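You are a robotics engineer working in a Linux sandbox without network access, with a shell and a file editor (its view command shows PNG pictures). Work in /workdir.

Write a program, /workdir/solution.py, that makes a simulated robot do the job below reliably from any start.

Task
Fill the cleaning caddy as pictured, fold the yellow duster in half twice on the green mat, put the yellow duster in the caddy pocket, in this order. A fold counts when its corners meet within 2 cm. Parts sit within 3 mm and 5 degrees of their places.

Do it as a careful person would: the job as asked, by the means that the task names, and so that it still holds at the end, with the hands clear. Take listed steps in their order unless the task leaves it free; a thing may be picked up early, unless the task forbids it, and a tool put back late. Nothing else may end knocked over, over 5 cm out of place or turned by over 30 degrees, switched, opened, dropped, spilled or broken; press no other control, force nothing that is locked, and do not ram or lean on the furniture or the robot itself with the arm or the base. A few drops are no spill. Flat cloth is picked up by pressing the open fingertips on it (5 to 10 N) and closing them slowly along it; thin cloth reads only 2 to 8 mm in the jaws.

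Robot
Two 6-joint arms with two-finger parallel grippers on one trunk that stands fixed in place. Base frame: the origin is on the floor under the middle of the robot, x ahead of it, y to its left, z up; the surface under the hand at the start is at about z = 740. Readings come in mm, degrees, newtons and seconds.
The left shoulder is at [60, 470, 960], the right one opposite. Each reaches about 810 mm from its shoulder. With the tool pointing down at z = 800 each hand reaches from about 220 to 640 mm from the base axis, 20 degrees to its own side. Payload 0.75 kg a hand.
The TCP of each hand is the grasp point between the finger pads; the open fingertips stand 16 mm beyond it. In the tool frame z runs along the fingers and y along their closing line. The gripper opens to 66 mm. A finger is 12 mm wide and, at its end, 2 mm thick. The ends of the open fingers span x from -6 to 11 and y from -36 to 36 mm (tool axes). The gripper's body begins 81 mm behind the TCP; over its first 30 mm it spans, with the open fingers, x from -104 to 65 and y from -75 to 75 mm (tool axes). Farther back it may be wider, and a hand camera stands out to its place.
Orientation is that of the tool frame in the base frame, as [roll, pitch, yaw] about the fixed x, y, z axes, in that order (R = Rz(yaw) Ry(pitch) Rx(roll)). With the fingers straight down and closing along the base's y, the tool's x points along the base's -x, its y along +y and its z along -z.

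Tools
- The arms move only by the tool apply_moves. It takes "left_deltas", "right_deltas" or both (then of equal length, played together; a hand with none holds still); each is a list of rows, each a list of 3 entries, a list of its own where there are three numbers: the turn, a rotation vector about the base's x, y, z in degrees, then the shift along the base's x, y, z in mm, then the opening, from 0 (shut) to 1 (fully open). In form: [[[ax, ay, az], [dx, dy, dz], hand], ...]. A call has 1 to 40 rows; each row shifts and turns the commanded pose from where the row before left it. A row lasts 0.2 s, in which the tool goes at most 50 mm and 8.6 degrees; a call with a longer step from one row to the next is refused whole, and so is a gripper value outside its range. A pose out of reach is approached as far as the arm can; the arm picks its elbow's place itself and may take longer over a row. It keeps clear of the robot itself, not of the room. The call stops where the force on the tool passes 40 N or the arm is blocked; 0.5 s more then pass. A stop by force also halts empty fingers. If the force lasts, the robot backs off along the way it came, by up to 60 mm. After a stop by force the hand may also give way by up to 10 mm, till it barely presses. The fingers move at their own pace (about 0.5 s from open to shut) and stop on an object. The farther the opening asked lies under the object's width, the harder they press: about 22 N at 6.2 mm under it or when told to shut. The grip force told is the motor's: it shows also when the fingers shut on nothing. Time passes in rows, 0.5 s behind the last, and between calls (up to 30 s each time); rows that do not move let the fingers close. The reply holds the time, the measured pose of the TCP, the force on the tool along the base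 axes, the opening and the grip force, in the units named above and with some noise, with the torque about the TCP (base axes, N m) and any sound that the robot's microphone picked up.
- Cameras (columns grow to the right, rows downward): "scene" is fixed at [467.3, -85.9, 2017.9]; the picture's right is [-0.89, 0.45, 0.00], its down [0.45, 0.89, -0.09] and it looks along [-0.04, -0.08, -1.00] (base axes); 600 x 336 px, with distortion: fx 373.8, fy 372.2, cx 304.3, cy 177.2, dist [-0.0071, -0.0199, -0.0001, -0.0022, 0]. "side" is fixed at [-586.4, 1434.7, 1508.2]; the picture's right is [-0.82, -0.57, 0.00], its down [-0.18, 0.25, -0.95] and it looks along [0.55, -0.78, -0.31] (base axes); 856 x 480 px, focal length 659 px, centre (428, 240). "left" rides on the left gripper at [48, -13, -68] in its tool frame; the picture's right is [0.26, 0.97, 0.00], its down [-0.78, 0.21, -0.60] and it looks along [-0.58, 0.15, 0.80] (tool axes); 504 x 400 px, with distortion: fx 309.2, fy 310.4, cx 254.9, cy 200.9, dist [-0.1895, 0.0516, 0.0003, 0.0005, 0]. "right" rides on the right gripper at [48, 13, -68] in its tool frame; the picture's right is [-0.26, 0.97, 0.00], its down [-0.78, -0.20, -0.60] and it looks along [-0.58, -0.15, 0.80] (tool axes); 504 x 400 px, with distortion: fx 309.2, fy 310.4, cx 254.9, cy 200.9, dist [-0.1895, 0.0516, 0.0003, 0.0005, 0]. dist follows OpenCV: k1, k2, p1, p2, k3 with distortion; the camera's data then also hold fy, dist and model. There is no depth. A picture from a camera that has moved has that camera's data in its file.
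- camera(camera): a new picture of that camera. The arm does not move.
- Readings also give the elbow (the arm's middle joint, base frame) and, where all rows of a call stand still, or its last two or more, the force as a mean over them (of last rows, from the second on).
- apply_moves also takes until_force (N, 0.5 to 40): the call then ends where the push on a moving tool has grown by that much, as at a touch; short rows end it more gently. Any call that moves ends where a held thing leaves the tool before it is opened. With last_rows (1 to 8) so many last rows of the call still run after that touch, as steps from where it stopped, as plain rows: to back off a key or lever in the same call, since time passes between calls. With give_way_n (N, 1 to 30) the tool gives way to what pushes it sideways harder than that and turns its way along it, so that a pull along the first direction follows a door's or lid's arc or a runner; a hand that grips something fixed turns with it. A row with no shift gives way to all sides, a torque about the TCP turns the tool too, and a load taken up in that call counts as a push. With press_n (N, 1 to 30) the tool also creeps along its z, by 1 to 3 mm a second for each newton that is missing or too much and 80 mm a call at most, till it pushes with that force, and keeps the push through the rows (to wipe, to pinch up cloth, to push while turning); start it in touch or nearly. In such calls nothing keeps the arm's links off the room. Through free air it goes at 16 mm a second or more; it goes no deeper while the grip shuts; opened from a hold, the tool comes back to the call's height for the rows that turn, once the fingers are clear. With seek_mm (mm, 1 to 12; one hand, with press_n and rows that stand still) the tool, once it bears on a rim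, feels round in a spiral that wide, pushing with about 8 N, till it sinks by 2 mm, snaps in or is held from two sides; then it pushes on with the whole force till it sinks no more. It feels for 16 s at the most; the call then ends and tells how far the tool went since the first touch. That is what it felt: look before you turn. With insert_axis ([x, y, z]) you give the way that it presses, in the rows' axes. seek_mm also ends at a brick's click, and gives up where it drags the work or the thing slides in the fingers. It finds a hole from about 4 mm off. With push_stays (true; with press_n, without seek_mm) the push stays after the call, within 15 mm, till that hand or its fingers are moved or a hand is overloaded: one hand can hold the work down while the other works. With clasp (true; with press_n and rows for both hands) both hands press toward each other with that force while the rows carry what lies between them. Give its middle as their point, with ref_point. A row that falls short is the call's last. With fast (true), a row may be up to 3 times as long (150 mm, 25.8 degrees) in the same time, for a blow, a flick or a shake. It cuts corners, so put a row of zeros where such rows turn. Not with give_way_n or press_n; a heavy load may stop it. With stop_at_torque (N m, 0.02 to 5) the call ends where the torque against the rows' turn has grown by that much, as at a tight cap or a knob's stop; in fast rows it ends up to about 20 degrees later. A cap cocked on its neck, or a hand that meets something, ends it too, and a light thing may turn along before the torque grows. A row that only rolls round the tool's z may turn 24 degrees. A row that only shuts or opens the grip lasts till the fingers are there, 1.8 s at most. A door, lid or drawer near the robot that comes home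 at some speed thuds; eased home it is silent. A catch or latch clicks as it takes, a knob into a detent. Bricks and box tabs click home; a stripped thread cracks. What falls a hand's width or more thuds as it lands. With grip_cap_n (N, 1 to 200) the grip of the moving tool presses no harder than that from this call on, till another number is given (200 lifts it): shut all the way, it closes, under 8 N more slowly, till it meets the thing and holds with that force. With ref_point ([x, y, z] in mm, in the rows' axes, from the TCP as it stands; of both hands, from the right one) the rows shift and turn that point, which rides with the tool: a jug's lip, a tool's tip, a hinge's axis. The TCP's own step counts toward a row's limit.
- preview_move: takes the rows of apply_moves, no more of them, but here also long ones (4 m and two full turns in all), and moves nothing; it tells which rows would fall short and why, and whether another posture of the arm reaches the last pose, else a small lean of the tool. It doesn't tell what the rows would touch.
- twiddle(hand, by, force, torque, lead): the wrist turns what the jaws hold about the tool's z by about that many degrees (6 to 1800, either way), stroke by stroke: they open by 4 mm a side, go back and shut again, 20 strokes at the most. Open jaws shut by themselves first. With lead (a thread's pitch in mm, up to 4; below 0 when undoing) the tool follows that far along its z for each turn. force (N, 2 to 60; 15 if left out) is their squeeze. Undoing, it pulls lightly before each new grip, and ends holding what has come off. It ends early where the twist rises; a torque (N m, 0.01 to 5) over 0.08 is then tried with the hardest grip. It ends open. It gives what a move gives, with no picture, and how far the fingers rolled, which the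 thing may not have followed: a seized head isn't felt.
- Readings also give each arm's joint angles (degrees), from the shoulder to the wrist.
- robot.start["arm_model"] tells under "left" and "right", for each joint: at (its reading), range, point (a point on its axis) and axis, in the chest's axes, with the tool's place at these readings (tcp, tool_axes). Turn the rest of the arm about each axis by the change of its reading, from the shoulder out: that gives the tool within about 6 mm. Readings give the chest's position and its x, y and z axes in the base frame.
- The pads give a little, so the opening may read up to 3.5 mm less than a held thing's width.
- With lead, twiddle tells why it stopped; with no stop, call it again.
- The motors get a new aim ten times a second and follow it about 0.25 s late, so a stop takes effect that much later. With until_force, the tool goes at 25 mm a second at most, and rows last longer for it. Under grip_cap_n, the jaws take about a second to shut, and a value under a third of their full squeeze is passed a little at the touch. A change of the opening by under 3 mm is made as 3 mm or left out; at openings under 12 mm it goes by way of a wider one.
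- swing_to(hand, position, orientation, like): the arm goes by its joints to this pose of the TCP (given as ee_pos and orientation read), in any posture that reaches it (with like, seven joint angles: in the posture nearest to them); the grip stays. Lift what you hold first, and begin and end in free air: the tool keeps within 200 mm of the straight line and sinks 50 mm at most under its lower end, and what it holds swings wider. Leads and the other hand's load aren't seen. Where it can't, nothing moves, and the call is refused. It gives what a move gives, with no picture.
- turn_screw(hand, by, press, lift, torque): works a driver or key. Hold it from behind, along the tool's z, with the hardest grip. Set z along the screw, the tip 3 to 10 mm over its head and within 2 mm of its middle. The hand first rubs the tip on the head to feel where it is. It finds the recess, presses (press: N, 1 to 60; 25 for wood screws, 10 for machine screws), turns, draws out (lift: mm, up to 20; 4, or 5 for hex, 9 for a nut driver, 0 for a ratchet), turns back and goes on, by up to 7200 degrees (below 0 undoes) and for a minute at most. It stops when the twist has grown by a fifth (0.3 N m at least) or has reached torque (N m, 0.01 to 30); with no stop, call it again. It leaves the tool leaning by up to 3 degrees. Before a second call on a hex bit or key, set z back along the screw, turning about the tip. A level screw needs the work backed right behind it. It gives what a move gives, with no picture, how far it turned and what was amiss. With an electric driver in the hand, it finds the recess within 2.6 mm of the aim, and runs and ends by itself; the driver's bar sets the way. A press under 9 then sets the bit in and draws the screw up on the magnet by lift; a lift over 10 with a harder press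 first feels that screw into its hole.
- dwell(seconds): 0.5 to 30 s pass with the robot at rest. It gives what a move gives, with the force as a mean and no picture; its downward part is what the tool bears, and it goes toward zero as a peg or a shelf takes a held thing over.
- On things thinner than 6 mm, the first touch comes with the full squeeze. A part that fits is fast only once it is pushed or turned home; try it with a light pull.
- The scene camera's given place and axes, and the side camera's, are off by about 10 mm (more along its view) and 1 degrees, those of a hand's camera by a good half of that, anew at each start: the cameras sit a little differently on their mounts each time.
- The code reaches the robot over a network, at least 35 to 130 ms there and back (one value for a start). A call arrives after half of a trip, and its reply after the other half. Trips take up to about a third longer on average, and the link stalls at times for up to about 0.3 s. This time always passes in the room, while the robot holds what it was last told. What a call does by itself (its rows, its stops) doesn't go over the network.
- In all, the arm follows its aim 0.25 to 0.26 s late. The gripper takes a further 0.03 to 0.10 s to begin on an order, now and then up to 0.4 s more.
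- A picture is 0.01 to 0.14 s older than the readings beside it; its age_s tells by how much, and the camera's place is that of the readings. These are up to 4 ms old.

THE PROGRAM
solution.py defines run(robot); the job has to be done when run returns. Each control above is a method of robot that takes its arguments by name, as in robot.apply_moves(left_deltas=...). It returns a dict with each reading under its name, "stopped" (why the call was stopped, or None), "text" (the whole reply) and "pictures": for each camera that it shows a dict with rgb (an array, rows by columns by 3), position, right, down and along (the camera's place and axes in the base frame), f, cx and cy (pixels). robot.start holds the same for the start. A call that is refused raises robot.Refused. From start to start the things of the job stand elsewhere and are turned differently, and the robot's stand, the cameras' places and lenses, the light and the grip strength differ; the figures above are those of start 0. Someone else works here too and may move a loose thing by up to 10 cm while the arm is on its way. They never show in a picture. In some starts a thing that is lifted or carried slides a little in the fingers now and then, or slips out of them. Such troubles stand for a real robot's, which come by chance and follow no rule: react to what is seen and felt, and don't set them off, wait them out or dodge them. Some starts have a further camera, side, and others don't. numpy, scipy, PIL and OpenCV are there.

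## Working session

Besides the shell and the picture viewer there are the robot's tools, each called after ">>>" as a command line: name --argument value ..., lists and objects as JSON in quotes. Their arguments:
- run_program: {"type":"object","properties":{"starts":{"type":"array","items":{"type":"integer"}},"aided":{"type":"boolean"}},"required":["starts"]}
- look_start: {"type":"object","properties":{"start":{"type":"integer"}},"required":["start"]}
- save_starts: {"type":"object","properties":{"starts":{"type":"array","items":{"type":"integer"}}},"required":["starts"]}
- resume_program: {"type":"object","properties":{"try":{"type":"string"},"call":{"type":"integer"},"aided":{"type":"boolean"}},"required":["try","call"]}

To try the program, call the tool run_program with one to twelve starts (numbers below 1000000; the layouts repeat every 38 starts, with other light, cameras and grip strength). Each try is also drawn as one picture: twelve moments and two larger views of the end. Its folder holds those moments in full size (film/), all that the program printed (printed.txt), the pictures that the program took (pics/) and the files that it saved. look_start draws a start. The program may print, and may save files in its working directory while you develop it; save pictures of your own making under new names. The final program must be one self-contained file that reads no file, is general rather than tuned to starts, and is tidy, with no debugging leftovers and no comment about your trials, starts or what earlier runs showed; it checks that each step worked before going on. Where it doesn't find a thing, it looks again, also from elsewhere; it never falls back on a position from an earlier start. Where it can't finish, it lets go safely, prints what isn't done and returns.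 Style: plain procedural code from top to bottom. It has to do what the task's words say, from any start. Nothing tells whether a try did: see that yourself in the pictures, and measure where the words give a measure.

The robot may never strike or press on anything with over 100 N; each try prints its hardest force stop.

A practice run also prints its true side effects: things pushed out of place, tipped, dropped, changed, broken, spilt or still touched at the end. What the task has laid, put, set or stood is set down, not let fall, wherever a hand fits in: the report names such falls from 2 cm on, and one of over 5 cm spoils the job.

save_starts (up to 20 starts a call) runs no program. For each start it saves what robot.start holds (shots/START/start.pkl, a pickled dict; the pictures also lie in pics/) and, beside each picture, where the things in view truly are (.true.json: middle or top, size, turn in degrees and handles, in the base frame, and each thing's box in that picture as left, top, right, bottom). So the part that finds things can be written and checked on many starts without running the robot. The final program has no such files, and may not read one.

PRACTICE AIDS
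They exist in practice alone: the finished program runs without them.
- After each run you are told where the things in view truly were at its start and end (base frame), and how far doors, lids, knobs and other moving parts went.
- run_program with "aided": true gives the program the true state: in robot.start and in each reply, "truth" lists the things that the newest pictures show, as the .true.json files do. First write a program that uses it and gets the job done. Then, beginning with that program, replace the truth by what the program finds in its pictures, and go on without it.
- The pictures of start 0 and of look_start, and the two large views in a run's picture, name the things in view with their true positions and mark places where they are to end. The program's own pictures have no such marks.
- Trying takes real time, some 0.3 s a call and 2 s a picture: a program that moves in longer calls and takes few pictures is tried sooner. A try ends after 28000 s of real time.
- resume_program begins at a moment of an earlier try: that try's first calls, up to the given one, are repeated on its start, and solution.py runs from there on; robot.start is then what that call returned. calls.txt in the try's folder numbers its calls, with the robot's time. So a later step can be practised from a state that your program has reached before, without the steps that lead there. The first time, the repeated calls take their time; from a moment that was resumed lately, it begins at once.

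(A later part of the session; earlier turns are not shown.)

```bash
cd /workdir; cat src/p3_room.py src/p4_parts.py
```

```text
# ---------------------------------------------------------------- keeping clear of things

def box_points(low, high, spacing):
    axes = [np.linspace(a, b, int(np.ceil((b - a) / spacing)) + 1) for a, b in zip(low, high)]
    points = np.stack(np.meshgrid(*axes), -1).reshape(-1, 3)
    return points[np.any((points == low) | (points == high), 1)]


def finger_points(gap):
    """Points on both fingers, in the tool frame."""
    back = np.array([0., 6, 12, 20, 28, 37, 46, 56, 66, 80])
    low, high = np.maximum(-3.5 - .3 * back, -24), np.minimum(8.5 + .3 * back, 30)
    return np.concatenate([(low + (high - low) * along, side * (gap / 2 + out * (2 + .28 * back)), 16 - back)
                           for side in (-1, 1) for out in (0, 1) for along in (0, .5, 1)], 1).T


def body_points(hand):
    """Points on the gripper's rail, motor and cameras and on the wrist, in the tool frame."""
    camera = CAMERA_AT[hand] + [4, 0, -6]
    return np.concatenate([box_points([-20, -75, -108], [20, 75, -81], 15), box_points(camera - 14, camera + 14, 14),
                           box_points([-104, -24, -140], [-50, 24, -88], 18),
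                           box_points([-30, -32, -230], [30, 32, -110], 32)])


BODY = {hand: body_points(hand) for hand in HANDS}


def solid(centre, half, R=np.eye(3), is_round=False):
    return {'centre': np.array(centre, float), 'half': np.array(half, float), 'R': R, 'round': is_round}


def distance_to(solids, points):
    """How far each point is from the nearest of these boxes and cylinders."""
    flat = np.ascontiguousarray(points.reshape(-1, 3).T)
    least = np.full(flat.shape[1], np.inf)
    for s in solids:
        over = np.abs(s['R'].T @ flat - (s['centre'] @ s['R'])[:, None])
        if s['round']:
            over[0] = np.sqrt(over[0] ** 2 + over[1] ** 2)
        over -= s['half'][:, None]
        least = np.minimum(least, np.sqrt(np.sum(np.maximum(over, 0) ** 2, 0)) + np.minimum(over.max(0), 0))
    return least.reshape(points.shape[:-1])


def furniture(bot):
    """The table, the robot's own stand, the leaflet behind the mat, and the synthesizer's end of the table."""
    foot, frame = bot['leaflet']
    return [solid([500, 0, TABLE - 500], [2000, 2000, 500]), solid([0, 0, 640], [192, 800, 200]),
            solid(foot + frame @ [146, 0, 96], [84, 212, 153], frame @ rot_y(30)),
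            solid(foot + frame @ [20, 1000, 0], [260, 290, 80], frame)]


def clearance(hand, p, R, gap, solids, load=()):
    points = np.concatenate([finger_points(gap), BODY[hand], np.reshape(load, (-1, 3))])
    return distance_to(solids, p + points @ R.T).min()


def path_clearance(hand, path, gap, solids, load=()):
    points = np.concatenate([finger_points(gap), BODY[hand], np.reshape(load, (-1, 3))])
    return distance_to(solids, np.array([p + points @ R.T for p, R in (forward(hand, q) for q in path)])).min()


def raised(hand, p, R, z):
    """The pose lifted to a height, and drawn towards the shoulder as far as the arm's reach demands."""
    p = at_height(p, max(p[2], z))
    for _ in range(40):
        if inverse(hand, p, R)[2] >= JOINT_LOW[2] - 1:
            break
        p = p + 5 * unit(at_height(SHOULDER[hand], p[2]) - p)
    return p, R


def route(bot, hand, p, R, solids, margin=20., pace=28.):
    """Joint angles that take a hand to a pose: directly if the way is free, else up, over and down."""
    here, goal, gap, load = pose(bot, hand), (p, R), bot[hand]['gap'], bot[hand]['load']
    margin = min(margin, *(clearance(hand, *end, gap, solids, load) - 1.5 for end in (here, goal)))
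    best = (-np.inf, None)
    for z, back in ((0, 0), (880, 0), (920, 0), (960, 0), (1000, 0), (1000, 70), (1060, 70), (1060, 160)):
        first, last = (raised(hand, end[0] + back * unit(at_height(SHOULDER[hand] - end[0], 0)), end[1], z)
                       for end in (here, goal))
        path = arc(hand, inverse(hand, *first), inverse(hand, *last), pace)
        if z:
            path = line(hand, here, first, pace) + path + line(hand, last, goal, pace)
        free = path_clearance(hand, path, gap, solids, load)
        if free > best[0]:
            best = (free, path)
        if free >= margin:
            break
    return best[1]


def unexplored(bot):
    """What the hands keep clear of while they don't know yet what stands on the table."""
    return furniture(bot) + [solid([500, 0, TABLE], [2000, 2000, 115])]


def parking_pose(hand):
    """A pose at a hand's own side, out of the other hand's way and out of the scene camera's view."""
    return SHOULDER[hand] + [210, -SENSE[hand] * 150, 60], tool_frame(-SENSE[hand] * 35)


def park(bot, hands, solids):
    follow(bot, {hand: route(bot, hand, *parking_pose(hand), solids) for hand in hands})


def viewpoint(hand, target, distance, R):
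    """The pose with this turn of the tool at which its camera sees the target just above the open fingertips."""
    return target - R @ (CAMERA_AT[hand] + distance * turn(CAMERA_TURN[hand]) @ unit(np.array([0, -.2, 1]))), R


def viewpoints(hand, target, distances, solids, steepness=.7, count=600, margin=25):
    """Poses within reach and clear of things from which a hand's camera looks down on the target."""
    rng, found = np.random.default_rng(0), []
    for _ in range(count):
        towards = heading(target - SHOULDER[hand]) + rng.uniform(-50, 50)
        R = tool_frame(towards, rng.uniform(-30, 60), rng.uniform(-170, 170))
        p, R = viewpoint(hand, target, rng.uniform(*distances), R)
        if (-unit(target - p - R @ CAMERA_AT[hand])[2] > steepness and joint_room(hand, p, R) > 5
                and clearance(hand, p, R, FULL_OPENING, solids) > margin):
            found.append((p, R))
    return found


def most_varied(hand, poses, count):
    """So many of the poses, as different in their joint angles as can be, in an order that is short to travel."""
    q = np.array([inverse(hand, *candidate) for candidate in poses]) / [25, 25, 35, 40, 30, 80]
    chosen = [int(np.argmin(q[:, 5]))]
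    while len(chosen) < min(count, len(poses)):
        chosen.append(int(np.argmax(norm(q[:, None] - q[chosen]).min(1))))
    return [poses[i] for i in sorted(chosen, key=lambda i: q[i, 5])]


def look_from(bot, hand, p, R, solids):
    path = route(bot, hand, p, R, solids)
    follow(bot, {hand: path + path[-1:] * 2}, {hand: [bot[hand]['grip']]})
    return look(bot, hand)


# ---------------------------------------------------------------- the parts, and finding them

# A colour is the middle and the tolerance of log(red / green), log(blue / green) and log(brightness).
COLOURS = {'red': ((1.2, -.25, -.2), (.35, .25, .7)), 'blue': ((-.33, .57, -.4), (.25, .27, .7)),
           'teal': ((-.92, -.12, -.35), (.3, .14, .7)), 'green': ((-.66, -.78, -.55), (.3, .22, .6)),
           'purple': ((.6, .58, -.45), (.27, .32, .7)), 'orange': ((.68, -1.08, .05), (.22, .32, .55)),
           'brown': ((.52, -.68, -.55), (.13, .18, .4)), 'bristle': ((.25, -.28, -.95), (.14, .17, .4)),
           'black': ((.05, -.02, -1.55), (.22, .25, .5)), 'white': ((.07, -.12, .05), (.11, .15, .55))}

# In the leaflet's order. A round part has a profile of (height, radius, colour from there up), a box a size.
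# Its place is in the caddy's frame, and hold gives the heights at which to grip it.
PARTS = {
    'key polish bottle': {'place': (-19, 145.5), 'foot': (20, 20), 'hold': (42, 54), 'width': 40, 'profile': [
        (0, 19, 'white'), (3.7, 20.1, 'blue'), (65.5, 20.3, 'white'), (71.6, 20, 'white'), (74.4, 16.5, 'white'),
        (79.7, 10.9, 'blue'), (95.7, 10.9, None)]},
    'contact spray can': {'place': (-72, 145.5), 'foot': (17.5, 17.5), 'hold': (44, 70, 97), 'width': 35, 'profile': [
        (0, 17.7, 'red'), (79.3, 17.9, None), (104.8, 17.4, None)]},
    'key brush': {'place': (76, 145.5), 'foot': (12, 12), 'hold': (74, 80), 'width': 27, 'profile': [
        (0, 11.9, 'brown'), (42, 11.9, 'brown'), (45.6, 10.1, None), (59.4, 9.7, 'bristle'), (86.2, 13.6, 'bristle'),
        (91.9, 8, None)]},
    'swab tube': {'place': (31, 145.5), 'foot': (15, 15), 'hold': (42, 59, 76), 'width': 30, 'profile': [
        (0, 15.3, 'teal'), (84.7, 15, None)]},
    'fader grease pot': {'place': (-16, 87.5), 'foot': (21.5, 21.5), 'hold': (22, 38, 42), 'width': 43, 'profile': [
        (0, 21.8, 'purple'), (45.3, 21.6, None)]},
    'head cleaner bottle': {'place': (-74, 89.5), 'foot': (13.5, 13.5), 'hold': (24, 38, 42), 'width': 27, 'profile': [
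        (0, 12.1, 'white'), (5, 13.6, 'green'), (40.1, 13.7, 'white'), (45.8, 13.5, 'white'), (50.3, 11.5, 'white'),
        (54.5, 7.9, 'green'), (69.9, 7.8, None)]},
    'dust blower': {'place': (56, 89.5), 'foot': (17.5, 17.5), 'hold': (42, 48), 'width': 44, 'soft': True, 'profile': [
        (0, 17.1, 'black'), (20.3, 17.5, 'black'), (31.5, 21.2, 'black'), (45, 22, 'black'), (55.6, 21.2, 'black'),
        (63.4, 14.7, 'black'), (73.4, 6.1, 'white'), (107.9, 2.1, None)]},
    'screen wipes pack': {'place': (60, 40.5), 'foot': (25, 10), 'hold': (28, 40, 52), 'width': 20, 'size': (50, 20, 60),
                          'colour': 'orange'},
    'cleaning cassette box': {'place': (-40, 39.5), 'foot': (51, 7), 'hold': (30, 42, 58), 'width': 14, 'size': (102, 14, 66),
                              'colour': 'white'},
}


def height_of(part):
    return part['size'][2] if 'size' in part else part['profile'][-1][0]


def part_solids(name, p, R):
    """A part with the middle of its foot at p, as boxes and cylinders."""
    part = PARTS[name]
    if 'size' in part:
        return [solid(p + R[:, 2] * part['size'][2] / 2, np.array(part['size']) / 2, R)]
    return [solid(p + R[:, 2] * (low[0] + high[0]) / 2, [max(low[1], high[1]), np.inf, (high[0] - low[0]) / 2], R, True)
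            for low, high in zip(part['profile'], part['profile'][1:])]


def depth_in(part, points):
    """Roughly how deep points in a part's own frame lie inside it."""
    z = points[..., 2]
    if 'size' in part:
        sideways = np.min(np.array(part['size'][:2]) / 2 - np.abs(points[..., :2]), -1)
    else:
        heights, radii, _ = zip(*part['profile'])
        sideways = np.interp(z, heights, radii) - norm(points[..., :2])
    return np.minimum(sideways, np.minimum(z, height_of(part) - z))


def ring(radius, z, count):
    angles = np.arange(count) * 2 * np.pi / count
    out = np.c_[np.cos(angles), np.sin(angles), 0 * angles]
    return out * radius + UP * z, np.cross(UP, out)


def segment(a, b, spacing):
    a, b = np.array(a, float), np.array(b, float)
    count = max(1, int(norm(b - a) / spacing))
    return a + (b - a) * (np.arange(count)[:, None] + .5) / count, np.tile(unit(b - a), (count, 1))


def rectangle(x, y, z, half, spacing):
    corners = [(x + a * half[0], y + b * half[1], z) for a, b in ((-1, -1), (1, -1), (1, 1), (-1, 1))]
    return [segment(corners[i - 1], corners[i], spacing) for i in range(4)]


def joined(edges):
    return np.concatenate([e[0] for e in edges]), np.concatenate([e[1] for e in edges])


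def part_edges(part, eye):
    """Points on the edges that a part shows to an eye, and the edges' directions there, all in its own frame."""
    if 'size' in part:
        half, height = np.array(part['size'][:2]) / 2, part['size'][2]
        edges = rectangle(0, 0, 0, half, 4) + rectangle(0, 0, height, half, 3)
        edges += [segment([*half * (a, b), 0], [*half * (a, b), height], 3) for a in (-1, 1) for b in (-1, 1)]
    else:
        profile = part['profile']
        edges = [ring(r, z, int(2 * r) + 4) for i, (z, r, colour) in enumerate(profile)
                 if i in (0, len(profile) - 1) or colour != profile[i - 1][2]]
        for (z0, r0, _), (z1, r1, _) in zip(profile, profile[1:]):
            grazing = (r0 + (r1 - r0) / (z1 - z0) * (eye[2] - z0)) / norm(eye[:2])
            for side in (-1, 1) if abs(grazing) < 1 else ():
                out = rot_z(heading(eye) + side * np.degrees(np.arccos(grazing)))[:, 0]
                edges.append(segment(out * r0 + UP * z0, out * r1 + UP * z1, 3))
    points, along = joined(edges)
    sight = points[:, None] + unit(eye - points)[:, None] * np.arange(1.5, 80, 2.5)[:, None]
    shown = depth_in(part, sight).max(1) < .15
    return points[shown], along[shown]


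def part_patches(part, eye):
    """Points on a part that face an eye, their colours, and points just beside it, all in its own frame."""
    height = height_of(part)
    if 'size' in part:
        size = np.array(part['size'])
        points = box_points([-.85, -.7, .1], [.85, .7, .92], .55) * size * [.5, .5, 1]
        colours = [part['colour']] * len(points)
    else:
        points, colours, last = [], [], None
        for (z0, r0, colour), (z1, r1, _) in zip(part['profile'], part['profile'][1:]):
            last = colour
            for t in (np.arange(max(1, (z1 - z0) // 10)) + .5) / max(1, (z1 - z0) // 10) if colour else ():
                for angle in (-50, 0, 50):
                    points.append(rot_z(heading(eye) + angle) @ [r0 + (r1 - r0) * t, 0, z0 + (z1 - z0) * t])
                    colours.append(colour)
        top = ring(.6 * part['profile'][-1][1], height, 5)[0] if last and eye[2] > height else []
        points, colours = np.reshape(points + list(top), (-1, 3)), colours + [last] * len(top)
        sight = points[:, None] + unit(eye - points)[:, None] * np.arange(2, 80, 3)[:, None]
        shown = depth_in(part, sight).max(1) < .3
        points, colours = points[shown], [c for c, s in zip(colours, shown) if s]
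    rim, along = (a[::3] for a in part_edges(part, eye))
    towards = unit(eye - rim)
    beside = np.concatenate([rim + side * 5 * unit(np.cross(along, towards)) for side in (-1, 1)])
    sight = beside[:, None] + unit(eye - beside)[:, None] * np.arange(-110, 110, 3)[:, None]
    return points, colours, beside[depth_in(part, sight).max(1) < -2.5]


def meets_fingers(eye, reaches, gap, margin):
    """Whether lines of sight, from an eye in the tool frame and this far, pass through the fingers."""
    hit = np.zeros(len(reaches), bool)
    for side in (-1, 1):
        planes = np.array([[0, 0, 1, 16], [-1, 0, .29, 6.5], [1, 0, .33, 12.5],
                           [0, -side, 0, -1.5 - gap / 2], [0, side, .3, gap / 2 + 6]])
        rate, room = reaches @ planes[:, :3].T, planes[:, 3] + margin - planes[:, :3] @ eye
        crossing = room / np.where(np.abs(rate) < 1e-9, 1e-9, rate)
        hit |= np.where(rate < 0, crossing, 0).max(1) < np.where(rate >= 0, np.minimum(crossing, 1), 1).min(1)
    return hit


def unhidden(view):
    """1 where a picture shows the room, 0 where it shows the camera's own fingers."""
    if 'open' not in view:
        height, width = view['rgb'].shape[:2]
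        view['open'] = np.ones((height, width), np.float32)
        if view['camera'] in HANDS:
            pixels = ground((1.5, 1.5), (width, height), 4, 0).transpose(1, 0, 2)[..., :2]
            eye, axes = view['mount']
            free = ~meets_fingers(eye, 300 * rays(view, pixels) @ axes.T, view['gap'], 2.5)
            view['open'] = cv2.resize(cv2.erode(np.float32(free).reshape(pixels.shape[:2]), np.ones((3, 3))), (width, height))
    return view['open']


def likeness(view, colour):
    """How well each pixel of a picture matches a colour, from 0 to 1."""
    if colour not in view:
        rgb = view['rgb'] + 6
        features = np.log(np.dstack([rgb[..., 0] / rgb[..., 1], rgb[..., 2] / rgb[..., 1], rgb.max(-1) / 156]))
        middle, tolerance = COLOURS[colour]
        view[colour] = (unhidden(view) / (1 + norm((features - middle) / tolerance / 1.25) ** 4)).astype(np.float32)
    return view[colour]


def part_score(name, views, places, R):
    """How well pictures show a part turned by R at each of these places: about 0 for not at all, 1 for perfectly."""
    total, weight = np.zeros(len(places)), np.zeros(len(places))
    for view in views:
        points, colours, beside = part_patches(PARTS[name], (view['p'] - places.mean(0)) @ R)
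        if not len(points) or not len(beside):
            continue
        pixels = project(view, places[:, None] + points @ R.T)
        around = project(view, places[:, None] + beside @ R.T)
        seen = sample(unhidden(view), pixels).mean(1)
        for colour in set(colours):
            mine = np.array(colours) == colour
            total += sample(likeness(view, colour), pixels[:, mine]).sum(1) / len(points)
            total -= seen * mine.mean() * sample(likeness(view, colour), around).mean(1)
        weight += seen
    return total / (weight + .3)


def part_points(name):
    """Points all over a part, in its own frame."""
    part = PARTS[name]
    if 'size' in part:
        return box_points([-.5, -.5, 0], [.5, .5, 1], .25) * part['size']
    heights, radii, _ = zip(*part['profile'])
    return np.concatenate([ring(np.interp(z, heights, radii), z, 12)[0] for z in np.linspace(0, heights[-1], 8)])


def lift_of(name, R):
    """How high the middle of a part's foot is when the part, turned by R, rests on the ground."""
    return -np.min(part_points(name) @ R[2])


def standing_turns(name):
    return [rot_z(angle) for angle in (range(0, 180, 10) if 'size' in PARTS[name] else [0])]


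def lying_turns(name):
    sides = (0, 90) if 'size' in PARTS[name] else [0]
    return [rot_z(angle) @ rot_y(90) @ rot_z(side) for side in sides for angle in range(0, 360, 15)]


def search_part(name, views, grid, turns):
    """The score and pose of the best match for a part whose middle is over one of these points on the ground."""
    part, best = PARTS[name], (0, None, None)
    colour = part.get('colour') or next(c for _, _, c in part['profile'] if c != 'white')
    for R in turns:
        places = grid + UP * lift_of(name, R) - R[:, 2] * [1, 1, 0] * height_of(part) / 2
        core = places + R[:, 2] * min(30, .6 * height_of(part))
        hint = sum(sample(cv2.blur(likeness(view, colour), (5, 5)), project(view, core)) for view in views)
        likely = np.flatnonzero(hint > max(.1, .35 * hint.max()))
        cells = np.floor(places[likely, :2] / 80) @ [1, 1000]
        for cell in np.unique(cells):
            group = places[likely[cells == cell]]
            scores = part_score(name, views, group, R)
            if scores.max() > best[0]:
                best = (scores.max(), group[scores.argmax()], R)
    return best


def measure_edges(view, points, along, reach, solids):
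    """For points on a thing's edges: the pixel of the nearest clear edge, the normal there, and if there is one."""
    pixels = project(view, points)
    normals = unit(project(view, points + .3 * along) - pixels)[:, ::-1] * [1, -1]
    across = np.arange(-reach - 1.5, reach + 1.51, .5)
    lines = pixels[:, None] + normals[:, None] * across[:, None]
    colours = np.sqrt(sample(view['rgb'], lines))
    contrast, across = norm(colours[:, 4:] - colours[:, :-4]), across[2:-2]
    peak = np.argmax(contrast * (1 - .4 * (across / (reach + .5)) ** 2), 1)
    inner = np.clip(peak, 1, len(across) - 2)
    before, top, after = (contrast[np.arange(len(points)), inner + i] for i in (-1, 0, 1))
    offset = across[inner] + np.clip(.25 * (before - after) / np.minimum(before - 2 * top + after, -1e-6), -.6, .6)
    sight = points[:, None] + unit(view['p'] - points)[:, None] * np.arange(6, 170, 7)[:, None]
    visible = (sample(unhidden(view), lines).min(1) > .9) & (distance_to(solids, sight).min(1) > 3)
    return pixels + normals * offset[:, None], normals, visible & (peak == inner) & (top > .35), visible


def fit_pose(views, edges_for, p, R, spread, reaches, solids=()):
    """Move a pose until a thing's edges lie on the pictures' edges.

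    The spread says how far it may shift along, and turn about, the base's axes. Also gives the number of
    points that are in sight and the share of them that found their edge.
    """
    x, spread = np.zeros(6), np.maximum(spread, 1e-3)
    for reach in reaches:
        now, turned, found, in_sight = p + x[:3], turn(x[3:]) @ R, [], 0
        for view in views:
            points, along = edges_for((view['p'] - now) @ turned)
            pixels, normals, good, visible = measure_edges(view, now + points @ turned.T, along @ turned.T, reach, solids)
            found.append((view, points[good], pixels[good], normals[good]))
            in_sight += visible.sum()

        def misfit(x):
            return np.concatenate([np.sum((project(view, p + x[:3] + points @ (turn(x[3:]) @ R).T) - pixels) * normals, 1)
                                   for view, points, pixels, normals in found])

        for tolerance in (reach / 2, reach / 3, reach / 4):
            x = refine(misfit, x, np.zeros(6), spread, tolerance, 1.5)
    return p + x[:3], turn(x[3:]) @ R, in_sight, np.sum(np.abs(misfit(x)) < 1.2) / max(in_sight, 1)


def fit_part(name, views, p, R, solids, spread, reaches=(12, 8, 5, 3, 2)):
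    return fit_pose(views, lambda eye: part_edges(PARTS[name], eye), p, R, np.array(spread, float), reaches, solids)
```

```bash
cd /workdir; cat src/p5_caddy.py src/p6_plan.py src/p7_find.py
```

```text
# ---------------------------------------------------------------- the caddy and its leaflet

# The caddy's frame has its origin in the middle of its top, and y runs from the pocket to the holes.
CADDY_HALF, CADDY_HEIGHT, HOLE_DEPTH, HOLE_PLAY = np.array([100., 173.5]), 26., 20., .75
POCKET, POCKET_HALF = np.array([0., -73.5, -HOLE_DEPTH]), 94.


def hole_half(part):
    return HOLE_PLAY + np.array(part['foot'])


def seat(caddy, name):
    """The pose of a part that stands in its hole."""
    return caddy[0] + caddy[1] @ [*PARTS[name]['place'], -HOLE_DEPTH], caddy[1]


def caddy_solids(caddy):
    p, R = caddy
    return [solid(p + R @ [x, y, -13], [dx, dy, 13], R)
            for x, y, dx, dy in ((0, 97, 100, 76.5), (-97, 0, 3, 173.5), (97, 0, 3, 173.5), (0, -170.5, 100, 3))]


def caddy_edges(eye, filled):
    """The rims of the empty holes, the colour tags, and those sides of the top whose flank an eye doesn't see."""
    edges = [edge for edge in rectangle(0, 0, 0, CADDY_HALF, 8) if np.cross(edge[1][0], UP) @ (eye - edge[0][0]) < 0]
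    for name, part in PARTS.items():
        (x, y), half = part['place'], hole_half(part)
        edges += rectangle(x, y - half[1] - 4.5, 0, (7.1, 2.6), 3.5)
        if name not in filled and 'size' in part:
            edges += rectangle(x, y, 0, half, 5)
        elif name not in filled:
            points, along = ring(half[0], 0, 24)
            edges.append((points + [x, y, 0], along))
    return joined(edges)


def search_caddy(view, filled):
    """The score, up to 1, and the pose of what looks most like the caddy: dark wood with darker holes and a word."""
    grid = ground((100, -950), (1000, 250), 5., TABLE + CADDY_HEIGHT)
    pixels = project(view, grid)
    seen, rgb = sample(unhidden(view), pixels), sample(view['rgb'], pixels)
    light = np.log(rgb.sum(-1) + 30)
    nearby = cv2.GaussianBlur(seen * light, (0, 0), 8) / (cv2.GaussianBlur(seen, (0, 0), 8) + 1e-6)
    light = np.where(seen > .9, light, nearby)
    wooden = np.clip(cv2.blur(seen * (rgb[..., 0] > 1.35 * rgb[..., 2]) * ~is_duster(rgb), (40, 40)) * 1.5, 0, 1)
    around = ground((-220, -220), (221, 221), 5., 0)
    best = (0, None)
    for angle in range(0, 360, 5):
        local = (around @ rot_z(angle))[..., :2]
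        outside = np.max(np.abs(local) - CADDY_HALF, -1)
        word = np.max(np.abs(local - POCKET[:2]) - [56, 10], -1)
        contrasts = [((outside > 5) & (outside < 22), (outside > -16) & (outside < 0), .4),
                     (word < 0, (word > 10) & (word < 30), .3)]
        holes = [norm(local - part['place']) - hole_half(part)[0]
                 for name, part in PARTS.items() if name not in filled and 'profile' in part]
        if len(holes) > 2:
            holes = np.min(holes, 0)
            contrasts.append(((holes > 2) & (holes < 8), holes < 0, .3))
        scores = [np.tanh(cv2.filter2D(light, -1, np.float32(bright / bright.sum() - dark / dark.sum())) / full)
                  for bright, dark, full in contrasts]
        score = wooden * (np.mean(scores, 0) + np.min(scores, 0)) / 2
        if score.max() > best[0]:
            best = (score.max(), (grid[np.unravel_index(score.argmax(), score.shape)], rot_z(angle)))
    return best


def fit_caddy(views, caddy, filled, solids=(), spread=(10, 10, 1, .2, .2, 3), reaches=(10, 7, 5, 3, 2)):
    return fit_pose(views, lambda eye: caddy_edges(eye, filled), *caddy, np.array(spread, float), reaches, solids)


def behind_mat(mat):
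    """Roughly the pose of the middle of the leaflet's foot."""
    return at_height(mat, TABLE) + rot_z(mat[2]) @ [187, 0, 0], rot_z(mat[2])


def fit_leaflet(views, leaflet):
    corners = [(0, -210, 7), (0, 210, 7), (149, 210, 265), (149, -210, 265)]
    edges = joined([segment(corners[i - 1], corners[i], 8) for i in range(4)])
    return fit_pose(views, lambda eye: edges, *leaflet, np.array([6, 15, 0, 0, 0, 1.5]), (18, 12, 8, 4, 2))[:2]


# ---------------------------------------------------------------- choosing how to hold a part

PAD = np.array([2.5, 0., 0.])
ROOM_TO_GRIP, ROOM_TO_LET_GO, MIN_STRAIN = 18., 8., .6
CLOTH_TOP, CLOTH_COST = MAT_TOP + 2, 1.5


def obstacles(bot, but=None):
    parts = [s for name, where in bot['parts'].items() if name != but for s in part_solids(name, *where)]
    return furniture(bot) + caddy_solids(bot['caddy']) + parts


@cache
def grips_on(name):
    """Ways to hold a part: the tool's pose in the part's frame, the width between the pads, and a cost.

    A box is best held near the end that faces the hand's camera. Taken askew, it turns as the pads close.
    """
    part, found = PARTS[name], []
    length, width = part['size'][:2] if 'size' in part else (0, part['width'])
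    best = min(0, 25 - length / 2)
    sides = [(0, width, offset, abs(offset - best) / 12) for offset in {best, 0, min(0, 14 - length / 2), -best}]
    sides += [(0, width, min(0, 14 - length / 2) - 8, 3.5)]
    if 'size' in part:
        sides += [(skew, width, best, abs(skew) / 4) for skew in (-35, -20, 20, 35)]
        sides += [(90, length, 0, 1)] * (length < FULL_OPENING - 10)
    for towards, width, offset, extra in sides:
        for tilt in (-30, -15, 0, 10, 20, 30, 40, 46, 51, 55, 59, 64, 90):
            for height in part['hold']:
                R = tool_frame(towards, tilt)
                p = np.array([offset, 0, height]) - R @ PAD
                if distance_to(part_solids(name, np.zeros(3), np.eye(3)), p + BODY['right'] @ R.T).min() > 7:
                    found.append({'at': (p, R), 'width': width, 'cost': extra + (tilt / 35) ** 2 + (tilt < 0) + height / 80,
                                  'gap': min(width + ROOM_TO_GRIP + abs(wrap(towards, 90)) / 2, FULL_OPENING)})
    return sorted(found, key=lambda grip: grip['cost'])


def spins_of(name):
    """The turns about its own axis that leave a part as it is."""
    return [(np.zeros(3), rot_z(angle)) for angle in range(0, 360, 180 if 'size' in PARTS[name] else 15)]


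def strain(hand, p, R):
    """A cost for the posture at a pose and just above it; infinite where the arm can't take them."""
    room = min(joint_room(hand, p, R), joint_room(hand, p + 30 * UP, R) + 2)
    if room < 2:
        return np.inf
    q = inverse(hand, p, R)
    return 8 / room + (q[3] / 70) ** 2 + (q[5] / 170) ** 2


def crowding(hand, p, R, gap, solids):
    """A cost for how near the hand passes to things on its way straight down to a pose."""
    points = np.concatenate([finger_points(gap), BODY[hand]]) @ R.T
    near = [s for s in solids if distance_to([s], p) < 280]
    free = distance_to(near, np.array([raised(hand, p, R, p[2] + rise)[0] + points for rise in (0, 25, 55)])).min()
    return np.inf if free < 1.5 else 8 / min(free, 20) - .4


def best_reach(hand, name, where, at, gap, solids):
    """The lowest cost of holding a part at a pose, with the tool at a pose in its frame; and the tool's pose for that."""
    poses = [compose(compose(where, spin), at) for spin in spins_of(name)]
    best = (np.inf, None)
    for cost, i in sorted((strain(hand, *candidate), i) for i, candidate in enumerate(poses)):
        if cost >= best[0]:
            break
        cost += crowding(hand, *poses[i], gap, solids)
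        if cost < best[0]:
            best = (cost, poses[i])
    return best


def plan_carry(bot, hand, name, start, ends, known):
    """The cheapest way for a hand to carry a part to one of these (cost, pose) ends: cost, grip, tool's pose, end.

    The costs of letting go at the ends are kept in a dict, for other calls with the same hand and ends.
    """
    solids, best = obstacles(bot, name), (np.inf, None, None, None)
    for i, grip in enumerate(grips_on(name)):
        if grip['cost'] + ends[0][0] + MIN_STRAIN >= best[0]:
            break
        cost, tool = best_reach(hand, name, start, grip['at'], grip['gap'], solids)
        for j, (extra, end) in enumerate(ends):
            so_far = grip['cost'] + cost + extra
            if so_far < best[0] and (i, j) not in known:
                known[i, j] = best_reach(hand, name, end, grip['at'], grip['width'] + ROOM_TO_LET_GO, solids)[0]
            if so_far < best[0] and so_far + known[i, j] < best[0]:
                best = (so_far + known[i, j], grip, tool, end)
    return best


def find_ground(bot, view):
    """Points between the arms, each with its height and the radius of the even surface around it."""
    grid = ground(bot['mat'][:2] - [215, 400], bot['mat'][:2] + [180, 400], 4., MAT_TOP)
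    rgb, radius = sample(view['rgb'], project(view, grid)), np.zeros(grid.shape[:2])
    on_mat = np.max(np.abs((grid - at_height(bot['mat'], 0)) @ rot_z(bot['mat'][2]))[..., :2] - MAT_HALF, -1) < 0
    cloth = cv2.morphologyEx(np.uint8(is_duster(rgb)), cv2.MORPH_CLOSE, np.ones((7, 7))) > 0
    for z, even in ((TABLE, ~on_mat & ~cloth), (MAT_TOP, on_mat & ~cloth), (CLOTH_TOP, cloth)):
        grid[even, 2] = z
        radius += 4 * cv2.distanceTransform(np.pad(np.uint8(even), 1), cv2.DIST_L2, 5)[1:-1, 1:-1]
    bot['ground'] = grid[::3, ::3].reshape(-1, 3), radius[::3, ::3].ravel()


def meeting_places(bot, name, lying):
    """Free poses for a part within both arms' reach, each with the cost of taking it on from there to its hole."""
    part, (points, radius) = PARTS[name], bot['ground']
    size = height_of(part) / 2 if lying else max(part['foot'])
    free = distance_to(obstacles(bot, name)[1:], points + 20 * UP) - size
    far = np.max([norm((points - SHOULDER[hand])[:, :2]) for hand in HANDS], 0)
    rank = np.where((radius > size + 7) & (free > 35), np.maximum(far, 570) - np.minimum(free, 90), np.inf)
    rank += CLOTH_COST * 50 * (points[:, 2] > MAT_TOP)
    ends, known = [], {}
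    while len(ends) < 8 and np.isfinite(rank.min()):
        p = points[rank.argmin()]
        rank[norm(points - p) < 45] = np.inf
        for angle in (0, 45, 90, 135) if 'size' in part or lying else [0]:
            R = rot_z(angle + 150) @ rot_y(90) @ rot_z(90) if lying else rot_z(angle)
            where = (p + UP * lift_of(name, R) - R[:, 2] * [1, 1, 0] * height_of(part) / 2, R)
            cost = plan_carry(bot, 'right', name, where, [(0, seat(bot['caddy'], name))], known)[0]
            ends.append((min(cost, 30) + CLOTH_COST * (p[2] > MAT_TOP), where))
    return sorted(ends, key=lambda end: end[0])


# ---------------------------------------------------------------- looking for things

def middle_of(name, where):
    return where[0] + where[1][:, 2] * height_of(PARTS[name]) / 2


def is_standing(where):
    return where[1][2, 2] > .7


def other_parts(bot, name):
    return [s for other, where in bot['parts'].items() if other != name for s in part_solids(other, *where)]


def travel(bot, hand, goal, solids, gap=None, rest=0):
    """Take a hand to a pose by a free way, set its opening on the way, and let it rest for some rows."""
    path = route(bot, hand, *goal, solids)
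    follow(bot, {hand: path + path[-1:] * rest}, None if gap is None else {hand: [min(gap / FULL_OPENING, 1)]})


def make_way(bot, hand, solids):
    """Park the other hand, unless it is parked."""
    other = HANDS[hand == 'left']
    if norm(pose(bot, other)[0] - parking_pose(other)[0]) > 50:
        park(bot, [other], solids)


def inspect(bot, hand, target, R, distance, solids, blockers=()):
    """A picture of a target, with the tool turned about like R, from a pose that is safe and has it in sight."""
    options = sorted((abs(lean) / 15 + abs(swing) / 25 + 6 * (farther - 1), lean, swing, farther)
                     for lean in range(-48, 49, 12) for swing in range(-60, 61, 20) for farther in (1, 1.2, 1.45, 1.8))
    best = (-np.inf, None)
    for _, lean, swing, farther in options:
        p, turned = viewpoint(hand, target, distance * farther, rot_z(swing) @ R @ rot_y(lean))
        eye = p + turned @ CAMERA_AT[hand]
        if joint_room(hand, p, turned) > 3 and unit(eye - target)[2] > .55:
            sight = np.linspace(target - 15 * UP, eye, 20)[2:]
            free = clearance(hand, p, turned, FULL_OPENING, solids)
            merit = min(free, distance_to(blockers, sight).min() + 5) if free > 10 else -np.inf
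            best = max(best, (merit, (p, turned)), key=lambda option: option[0])
            if merit > 20:
                break
    if best[1] is None:
        raise Trouble('there is no place to look from')
    make_way(bot, hand, solids)
    travel(bot, hand, best[1], solids, gap=FULL_OPENING, rest=2)
    return look(bot, hand)


def facing(hand, target, tilt=0., roll=0.):
    return tool_frame(heading(target - SHOULDER[hand]), tilt, roll)


def on_ground(bot, points):
    """These points at the height of what lies under them: the table, the mat, the duster or the caddy."""
    known = bot['ground'][0]
    distance, nearest = cKDTree(known[:, :2]).query(points[:, :2])
    z = np.where(distance < 15, known[nearest, 2], TABLE)
    local = ((points - bot['caddy'][0]) @ bot['caddy'][1])[:, :2]
    z[np.all(np.abs(local) < CADDY_HALF, 1)] = TABLE + CADDY_HEIGHT
    z[np.all(np.abs(local - POCKET[:2]) < POCKET_HALF, 1)] = TABLE + CADDY_HEIGHT + POCKET[2]
    return np.c_[points[:, :2], z]


def pin_down(bot, name, views, where):
    """How well pictures bear out a part at rest near a rough pose, from 0 to 1, and its exact pose."""
    p, R = where
    p = at_height(p, on_ground(bot, middle_of(name, where)[None])[0, 2] + lift_of(name, R))
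    spread = [8, 8, .5, .7, .7, 10 * ('size' in PARTS[name])] if is_standing(where) else [8, 8, 1.5, 2, 2, 10]
    p, R, in_sight, share = fit_part(name, views, p, R, other_parts(bot, name), spread)
    score = part_score(name, views, p[None], R)[0]
    say('   pin', name, p, 'n %d share %.2f score %.2f' % (in_sight, share, score), truth_off(bot, name, middle_of(name, (p, R))))  # DEV
    return share * (in_sight > 20 and score > .15), (p, R)


def seek_part(bot, name, views, low, high, turns):
    """Search pictures for a part in an area, and note its pose if it is there."""
    score, p, R = search_part(name, views, on_ground(bot, ground(low, high, 5., 0).reshape(-1, 3)), turns)
    share, where = pin_down(bot, name, views, (p, R)) if score > .15 else (0, None)
    if share > .55:
        bot['parts'][name] = where
    return share > .55


def survey(bot):
    """Look over the left part of the table, from more and more places, until all parts are found."""
    solids, views = unexplored(bot), []
    low, high = bot['mat'][:2] + [-260, -200], bot['mat'][:2] + [400, 660]
    for spots in (((-110, 400), (-110, 230), (30, 270), (190, 300), (170, 420), (20, 420)),
                  ((240, 280), (50, 150), (-100, 60), (50, 530))):
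        for spot in spots:
            target = at_height(bot['mat'][:2] + spot, TABLE + 40)
            views.append(inspect(bot, 'left', target, facing('left', target), 330, solids))
        for name in PARTS:
            if name not in bot['parts']:
                seek_part(bot, name, views, low, high, standing_turns(name))
        if len(bot['parts']) == len(PARTS):
            return


def find_again(bot, name):
    """Look for a part, standing or lying, all over the table, beginning where it was last."""
    last = bot['last seen'].get(name, bot['mat'] + [0, 300, 0])
    spots = ground((330, -720), (700, 560), 140., TABLE + 20).reshape(-1, 3)
    spots = [at_height(last, TABLE + 20)] + sorted(spots, key=lambda spot: norm((spot - last)[:2]))
    solids = obstacles(bot) + unexplored(bot)
    for spot in spots:
        hand = HANDS[int(spot[1] < -40)]
        try:
            views = [inspect(bot, hand, spot, facing(hand, spot, 0, roll), 300, solids) for roll in (-40, 40)]
        except Trouble:
            continue
        for turns in (standing_turns(name) + lying_turns(name), standing_turns(name)):
            if seek_part(bot, name, views, spot[:2] - 150, spot[:2] + 150, turns):
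                return
    raise Trouble(f'the {name} cannot be found')


def note_caddy(bot, caddy):
    bot['caddy'] = caddy
    bot['parts'].update({name: seat(caddy, name) for name in bot['filled']})


def find_caddy(bot):
    """Find the caddy in the scene camera's picture, and with an empty right hand take a closer look."""
    park(bot, HANDS, unexplored(bot))
    scene = look(bot, 'scene')
    score, caddy = search_caddy(scene, bot['filled'])
    if score < .3:
        raise Trouble('the caddy cannot be found')
    caddy = fit_caddy([scene], caddy, bot['filled'], reaches=(3, 2))[:2]
    say('caddy score %.2f' % score, caddy[0], truth_off(bot, 'cleaning caddy', caddy[0]))  # DEV
    if not bot['right']['holds']:
        target = caddy[0] + caddy[1] @ [0, 95, 0]
        views = [inspect(bot, 'right', target, facing('right', target, 10, roll), 250, unexplored(bot)) for roll in (-50, 50)]
        blockers = [s for name in bot['filled'] for s in part_solids(name, *seat(caddy, name))]
        *caddy, in_sight, share = fit_caddy(views, caddy, bot['filled'], blockers)
        say('caddy', caddy[0], in_sight, share, truth_off(bot, 'cleaning caddy', caddy[0]))  # DEV
    note_caddy(bot, tuple(caddy))


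def check_caddy(bot, view):
    """Update the caddy's pose from the right hand's picture; false if that shows the caddy to be elsewhere."""
    name, best = bot['right']['holds'], (0, None)
    blockers = other_parts(bot, name) + (part_solids(name, *compose(pose(bot, 'right'), bot['right']['held'])) if name else [])
    for reaches in ((6, 4, 3, 2), (16, 11, 7, 4, 3, 2)):
        p, R, in_sight, share = fit_caddy([view], bot['caddy'], bot['filled'], blockers, (3, 3, .7, .1, .1, .7), reaches)
        say('   caddy', p - bot['caddy'][0], 'n %d share %.2f' % (in_sight, share))  # DEV
        if in_sight < 25:
            return True
        best = max(best, (share, (p, R)), key=lambda fit: fit[0])
        if share > .8:
            break
    if best[0] > .55:
        note_caddy(bot, best[1])
    return best[0] > .55


def get_bearings(bot):
    """Calibrate the arms and the cameras, and find the mat, the leaflet, the caddy and the parts."""
    bot.update({'leaflet': behind_mat(np.array([400., 0, 0])), 'parts': {}, 'filled': [], 'last seen': {}})
    park(bot, HANDS, unexplored(bot))
    TAG[0] = 'scene'  # DEV
    scene = look(bot, 'scene')
    bot['mat'] = find_mat([scene])
    bot['leaflet'], views = behind_mat(bot['mat']), []
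    TAG[0] = 'mat'  # DEV
    for hand in HANDS:
        target = at_height(bot['mat'], MAT_TOP) + [-30, -SENSE[hand] * 50, 0]
        for p, R in most_varied(hand, viewpoints(hand, target, (300, 460), unexplored(bot), .75), 10):
            views.append(look_from(bot, hand, p, R, unexplored(bot)))
        park(bot, [hand], unexplored(bot))
    balance_colours(bot, views + [scene])
    misfit = calibrate(bot, views, bot['mat'])
    align_scene_camera(bot, scene)
    find_ground(bot, scene)
    bot['leaflet'] = fit_leaflet(views + [scene], fit_leaflet([scene], behind_mat(bot['mat'])))
    say('cal %.2f' % np.median(misfit), bot['mat'], 'leaflet', bot['leaflet'][0])  # DEV
    TAG[0] = 'caddy'  # DEV
    find_caddy(bot)
    TAG[0] = 'survey'  # DEV
    survey(bot)
```

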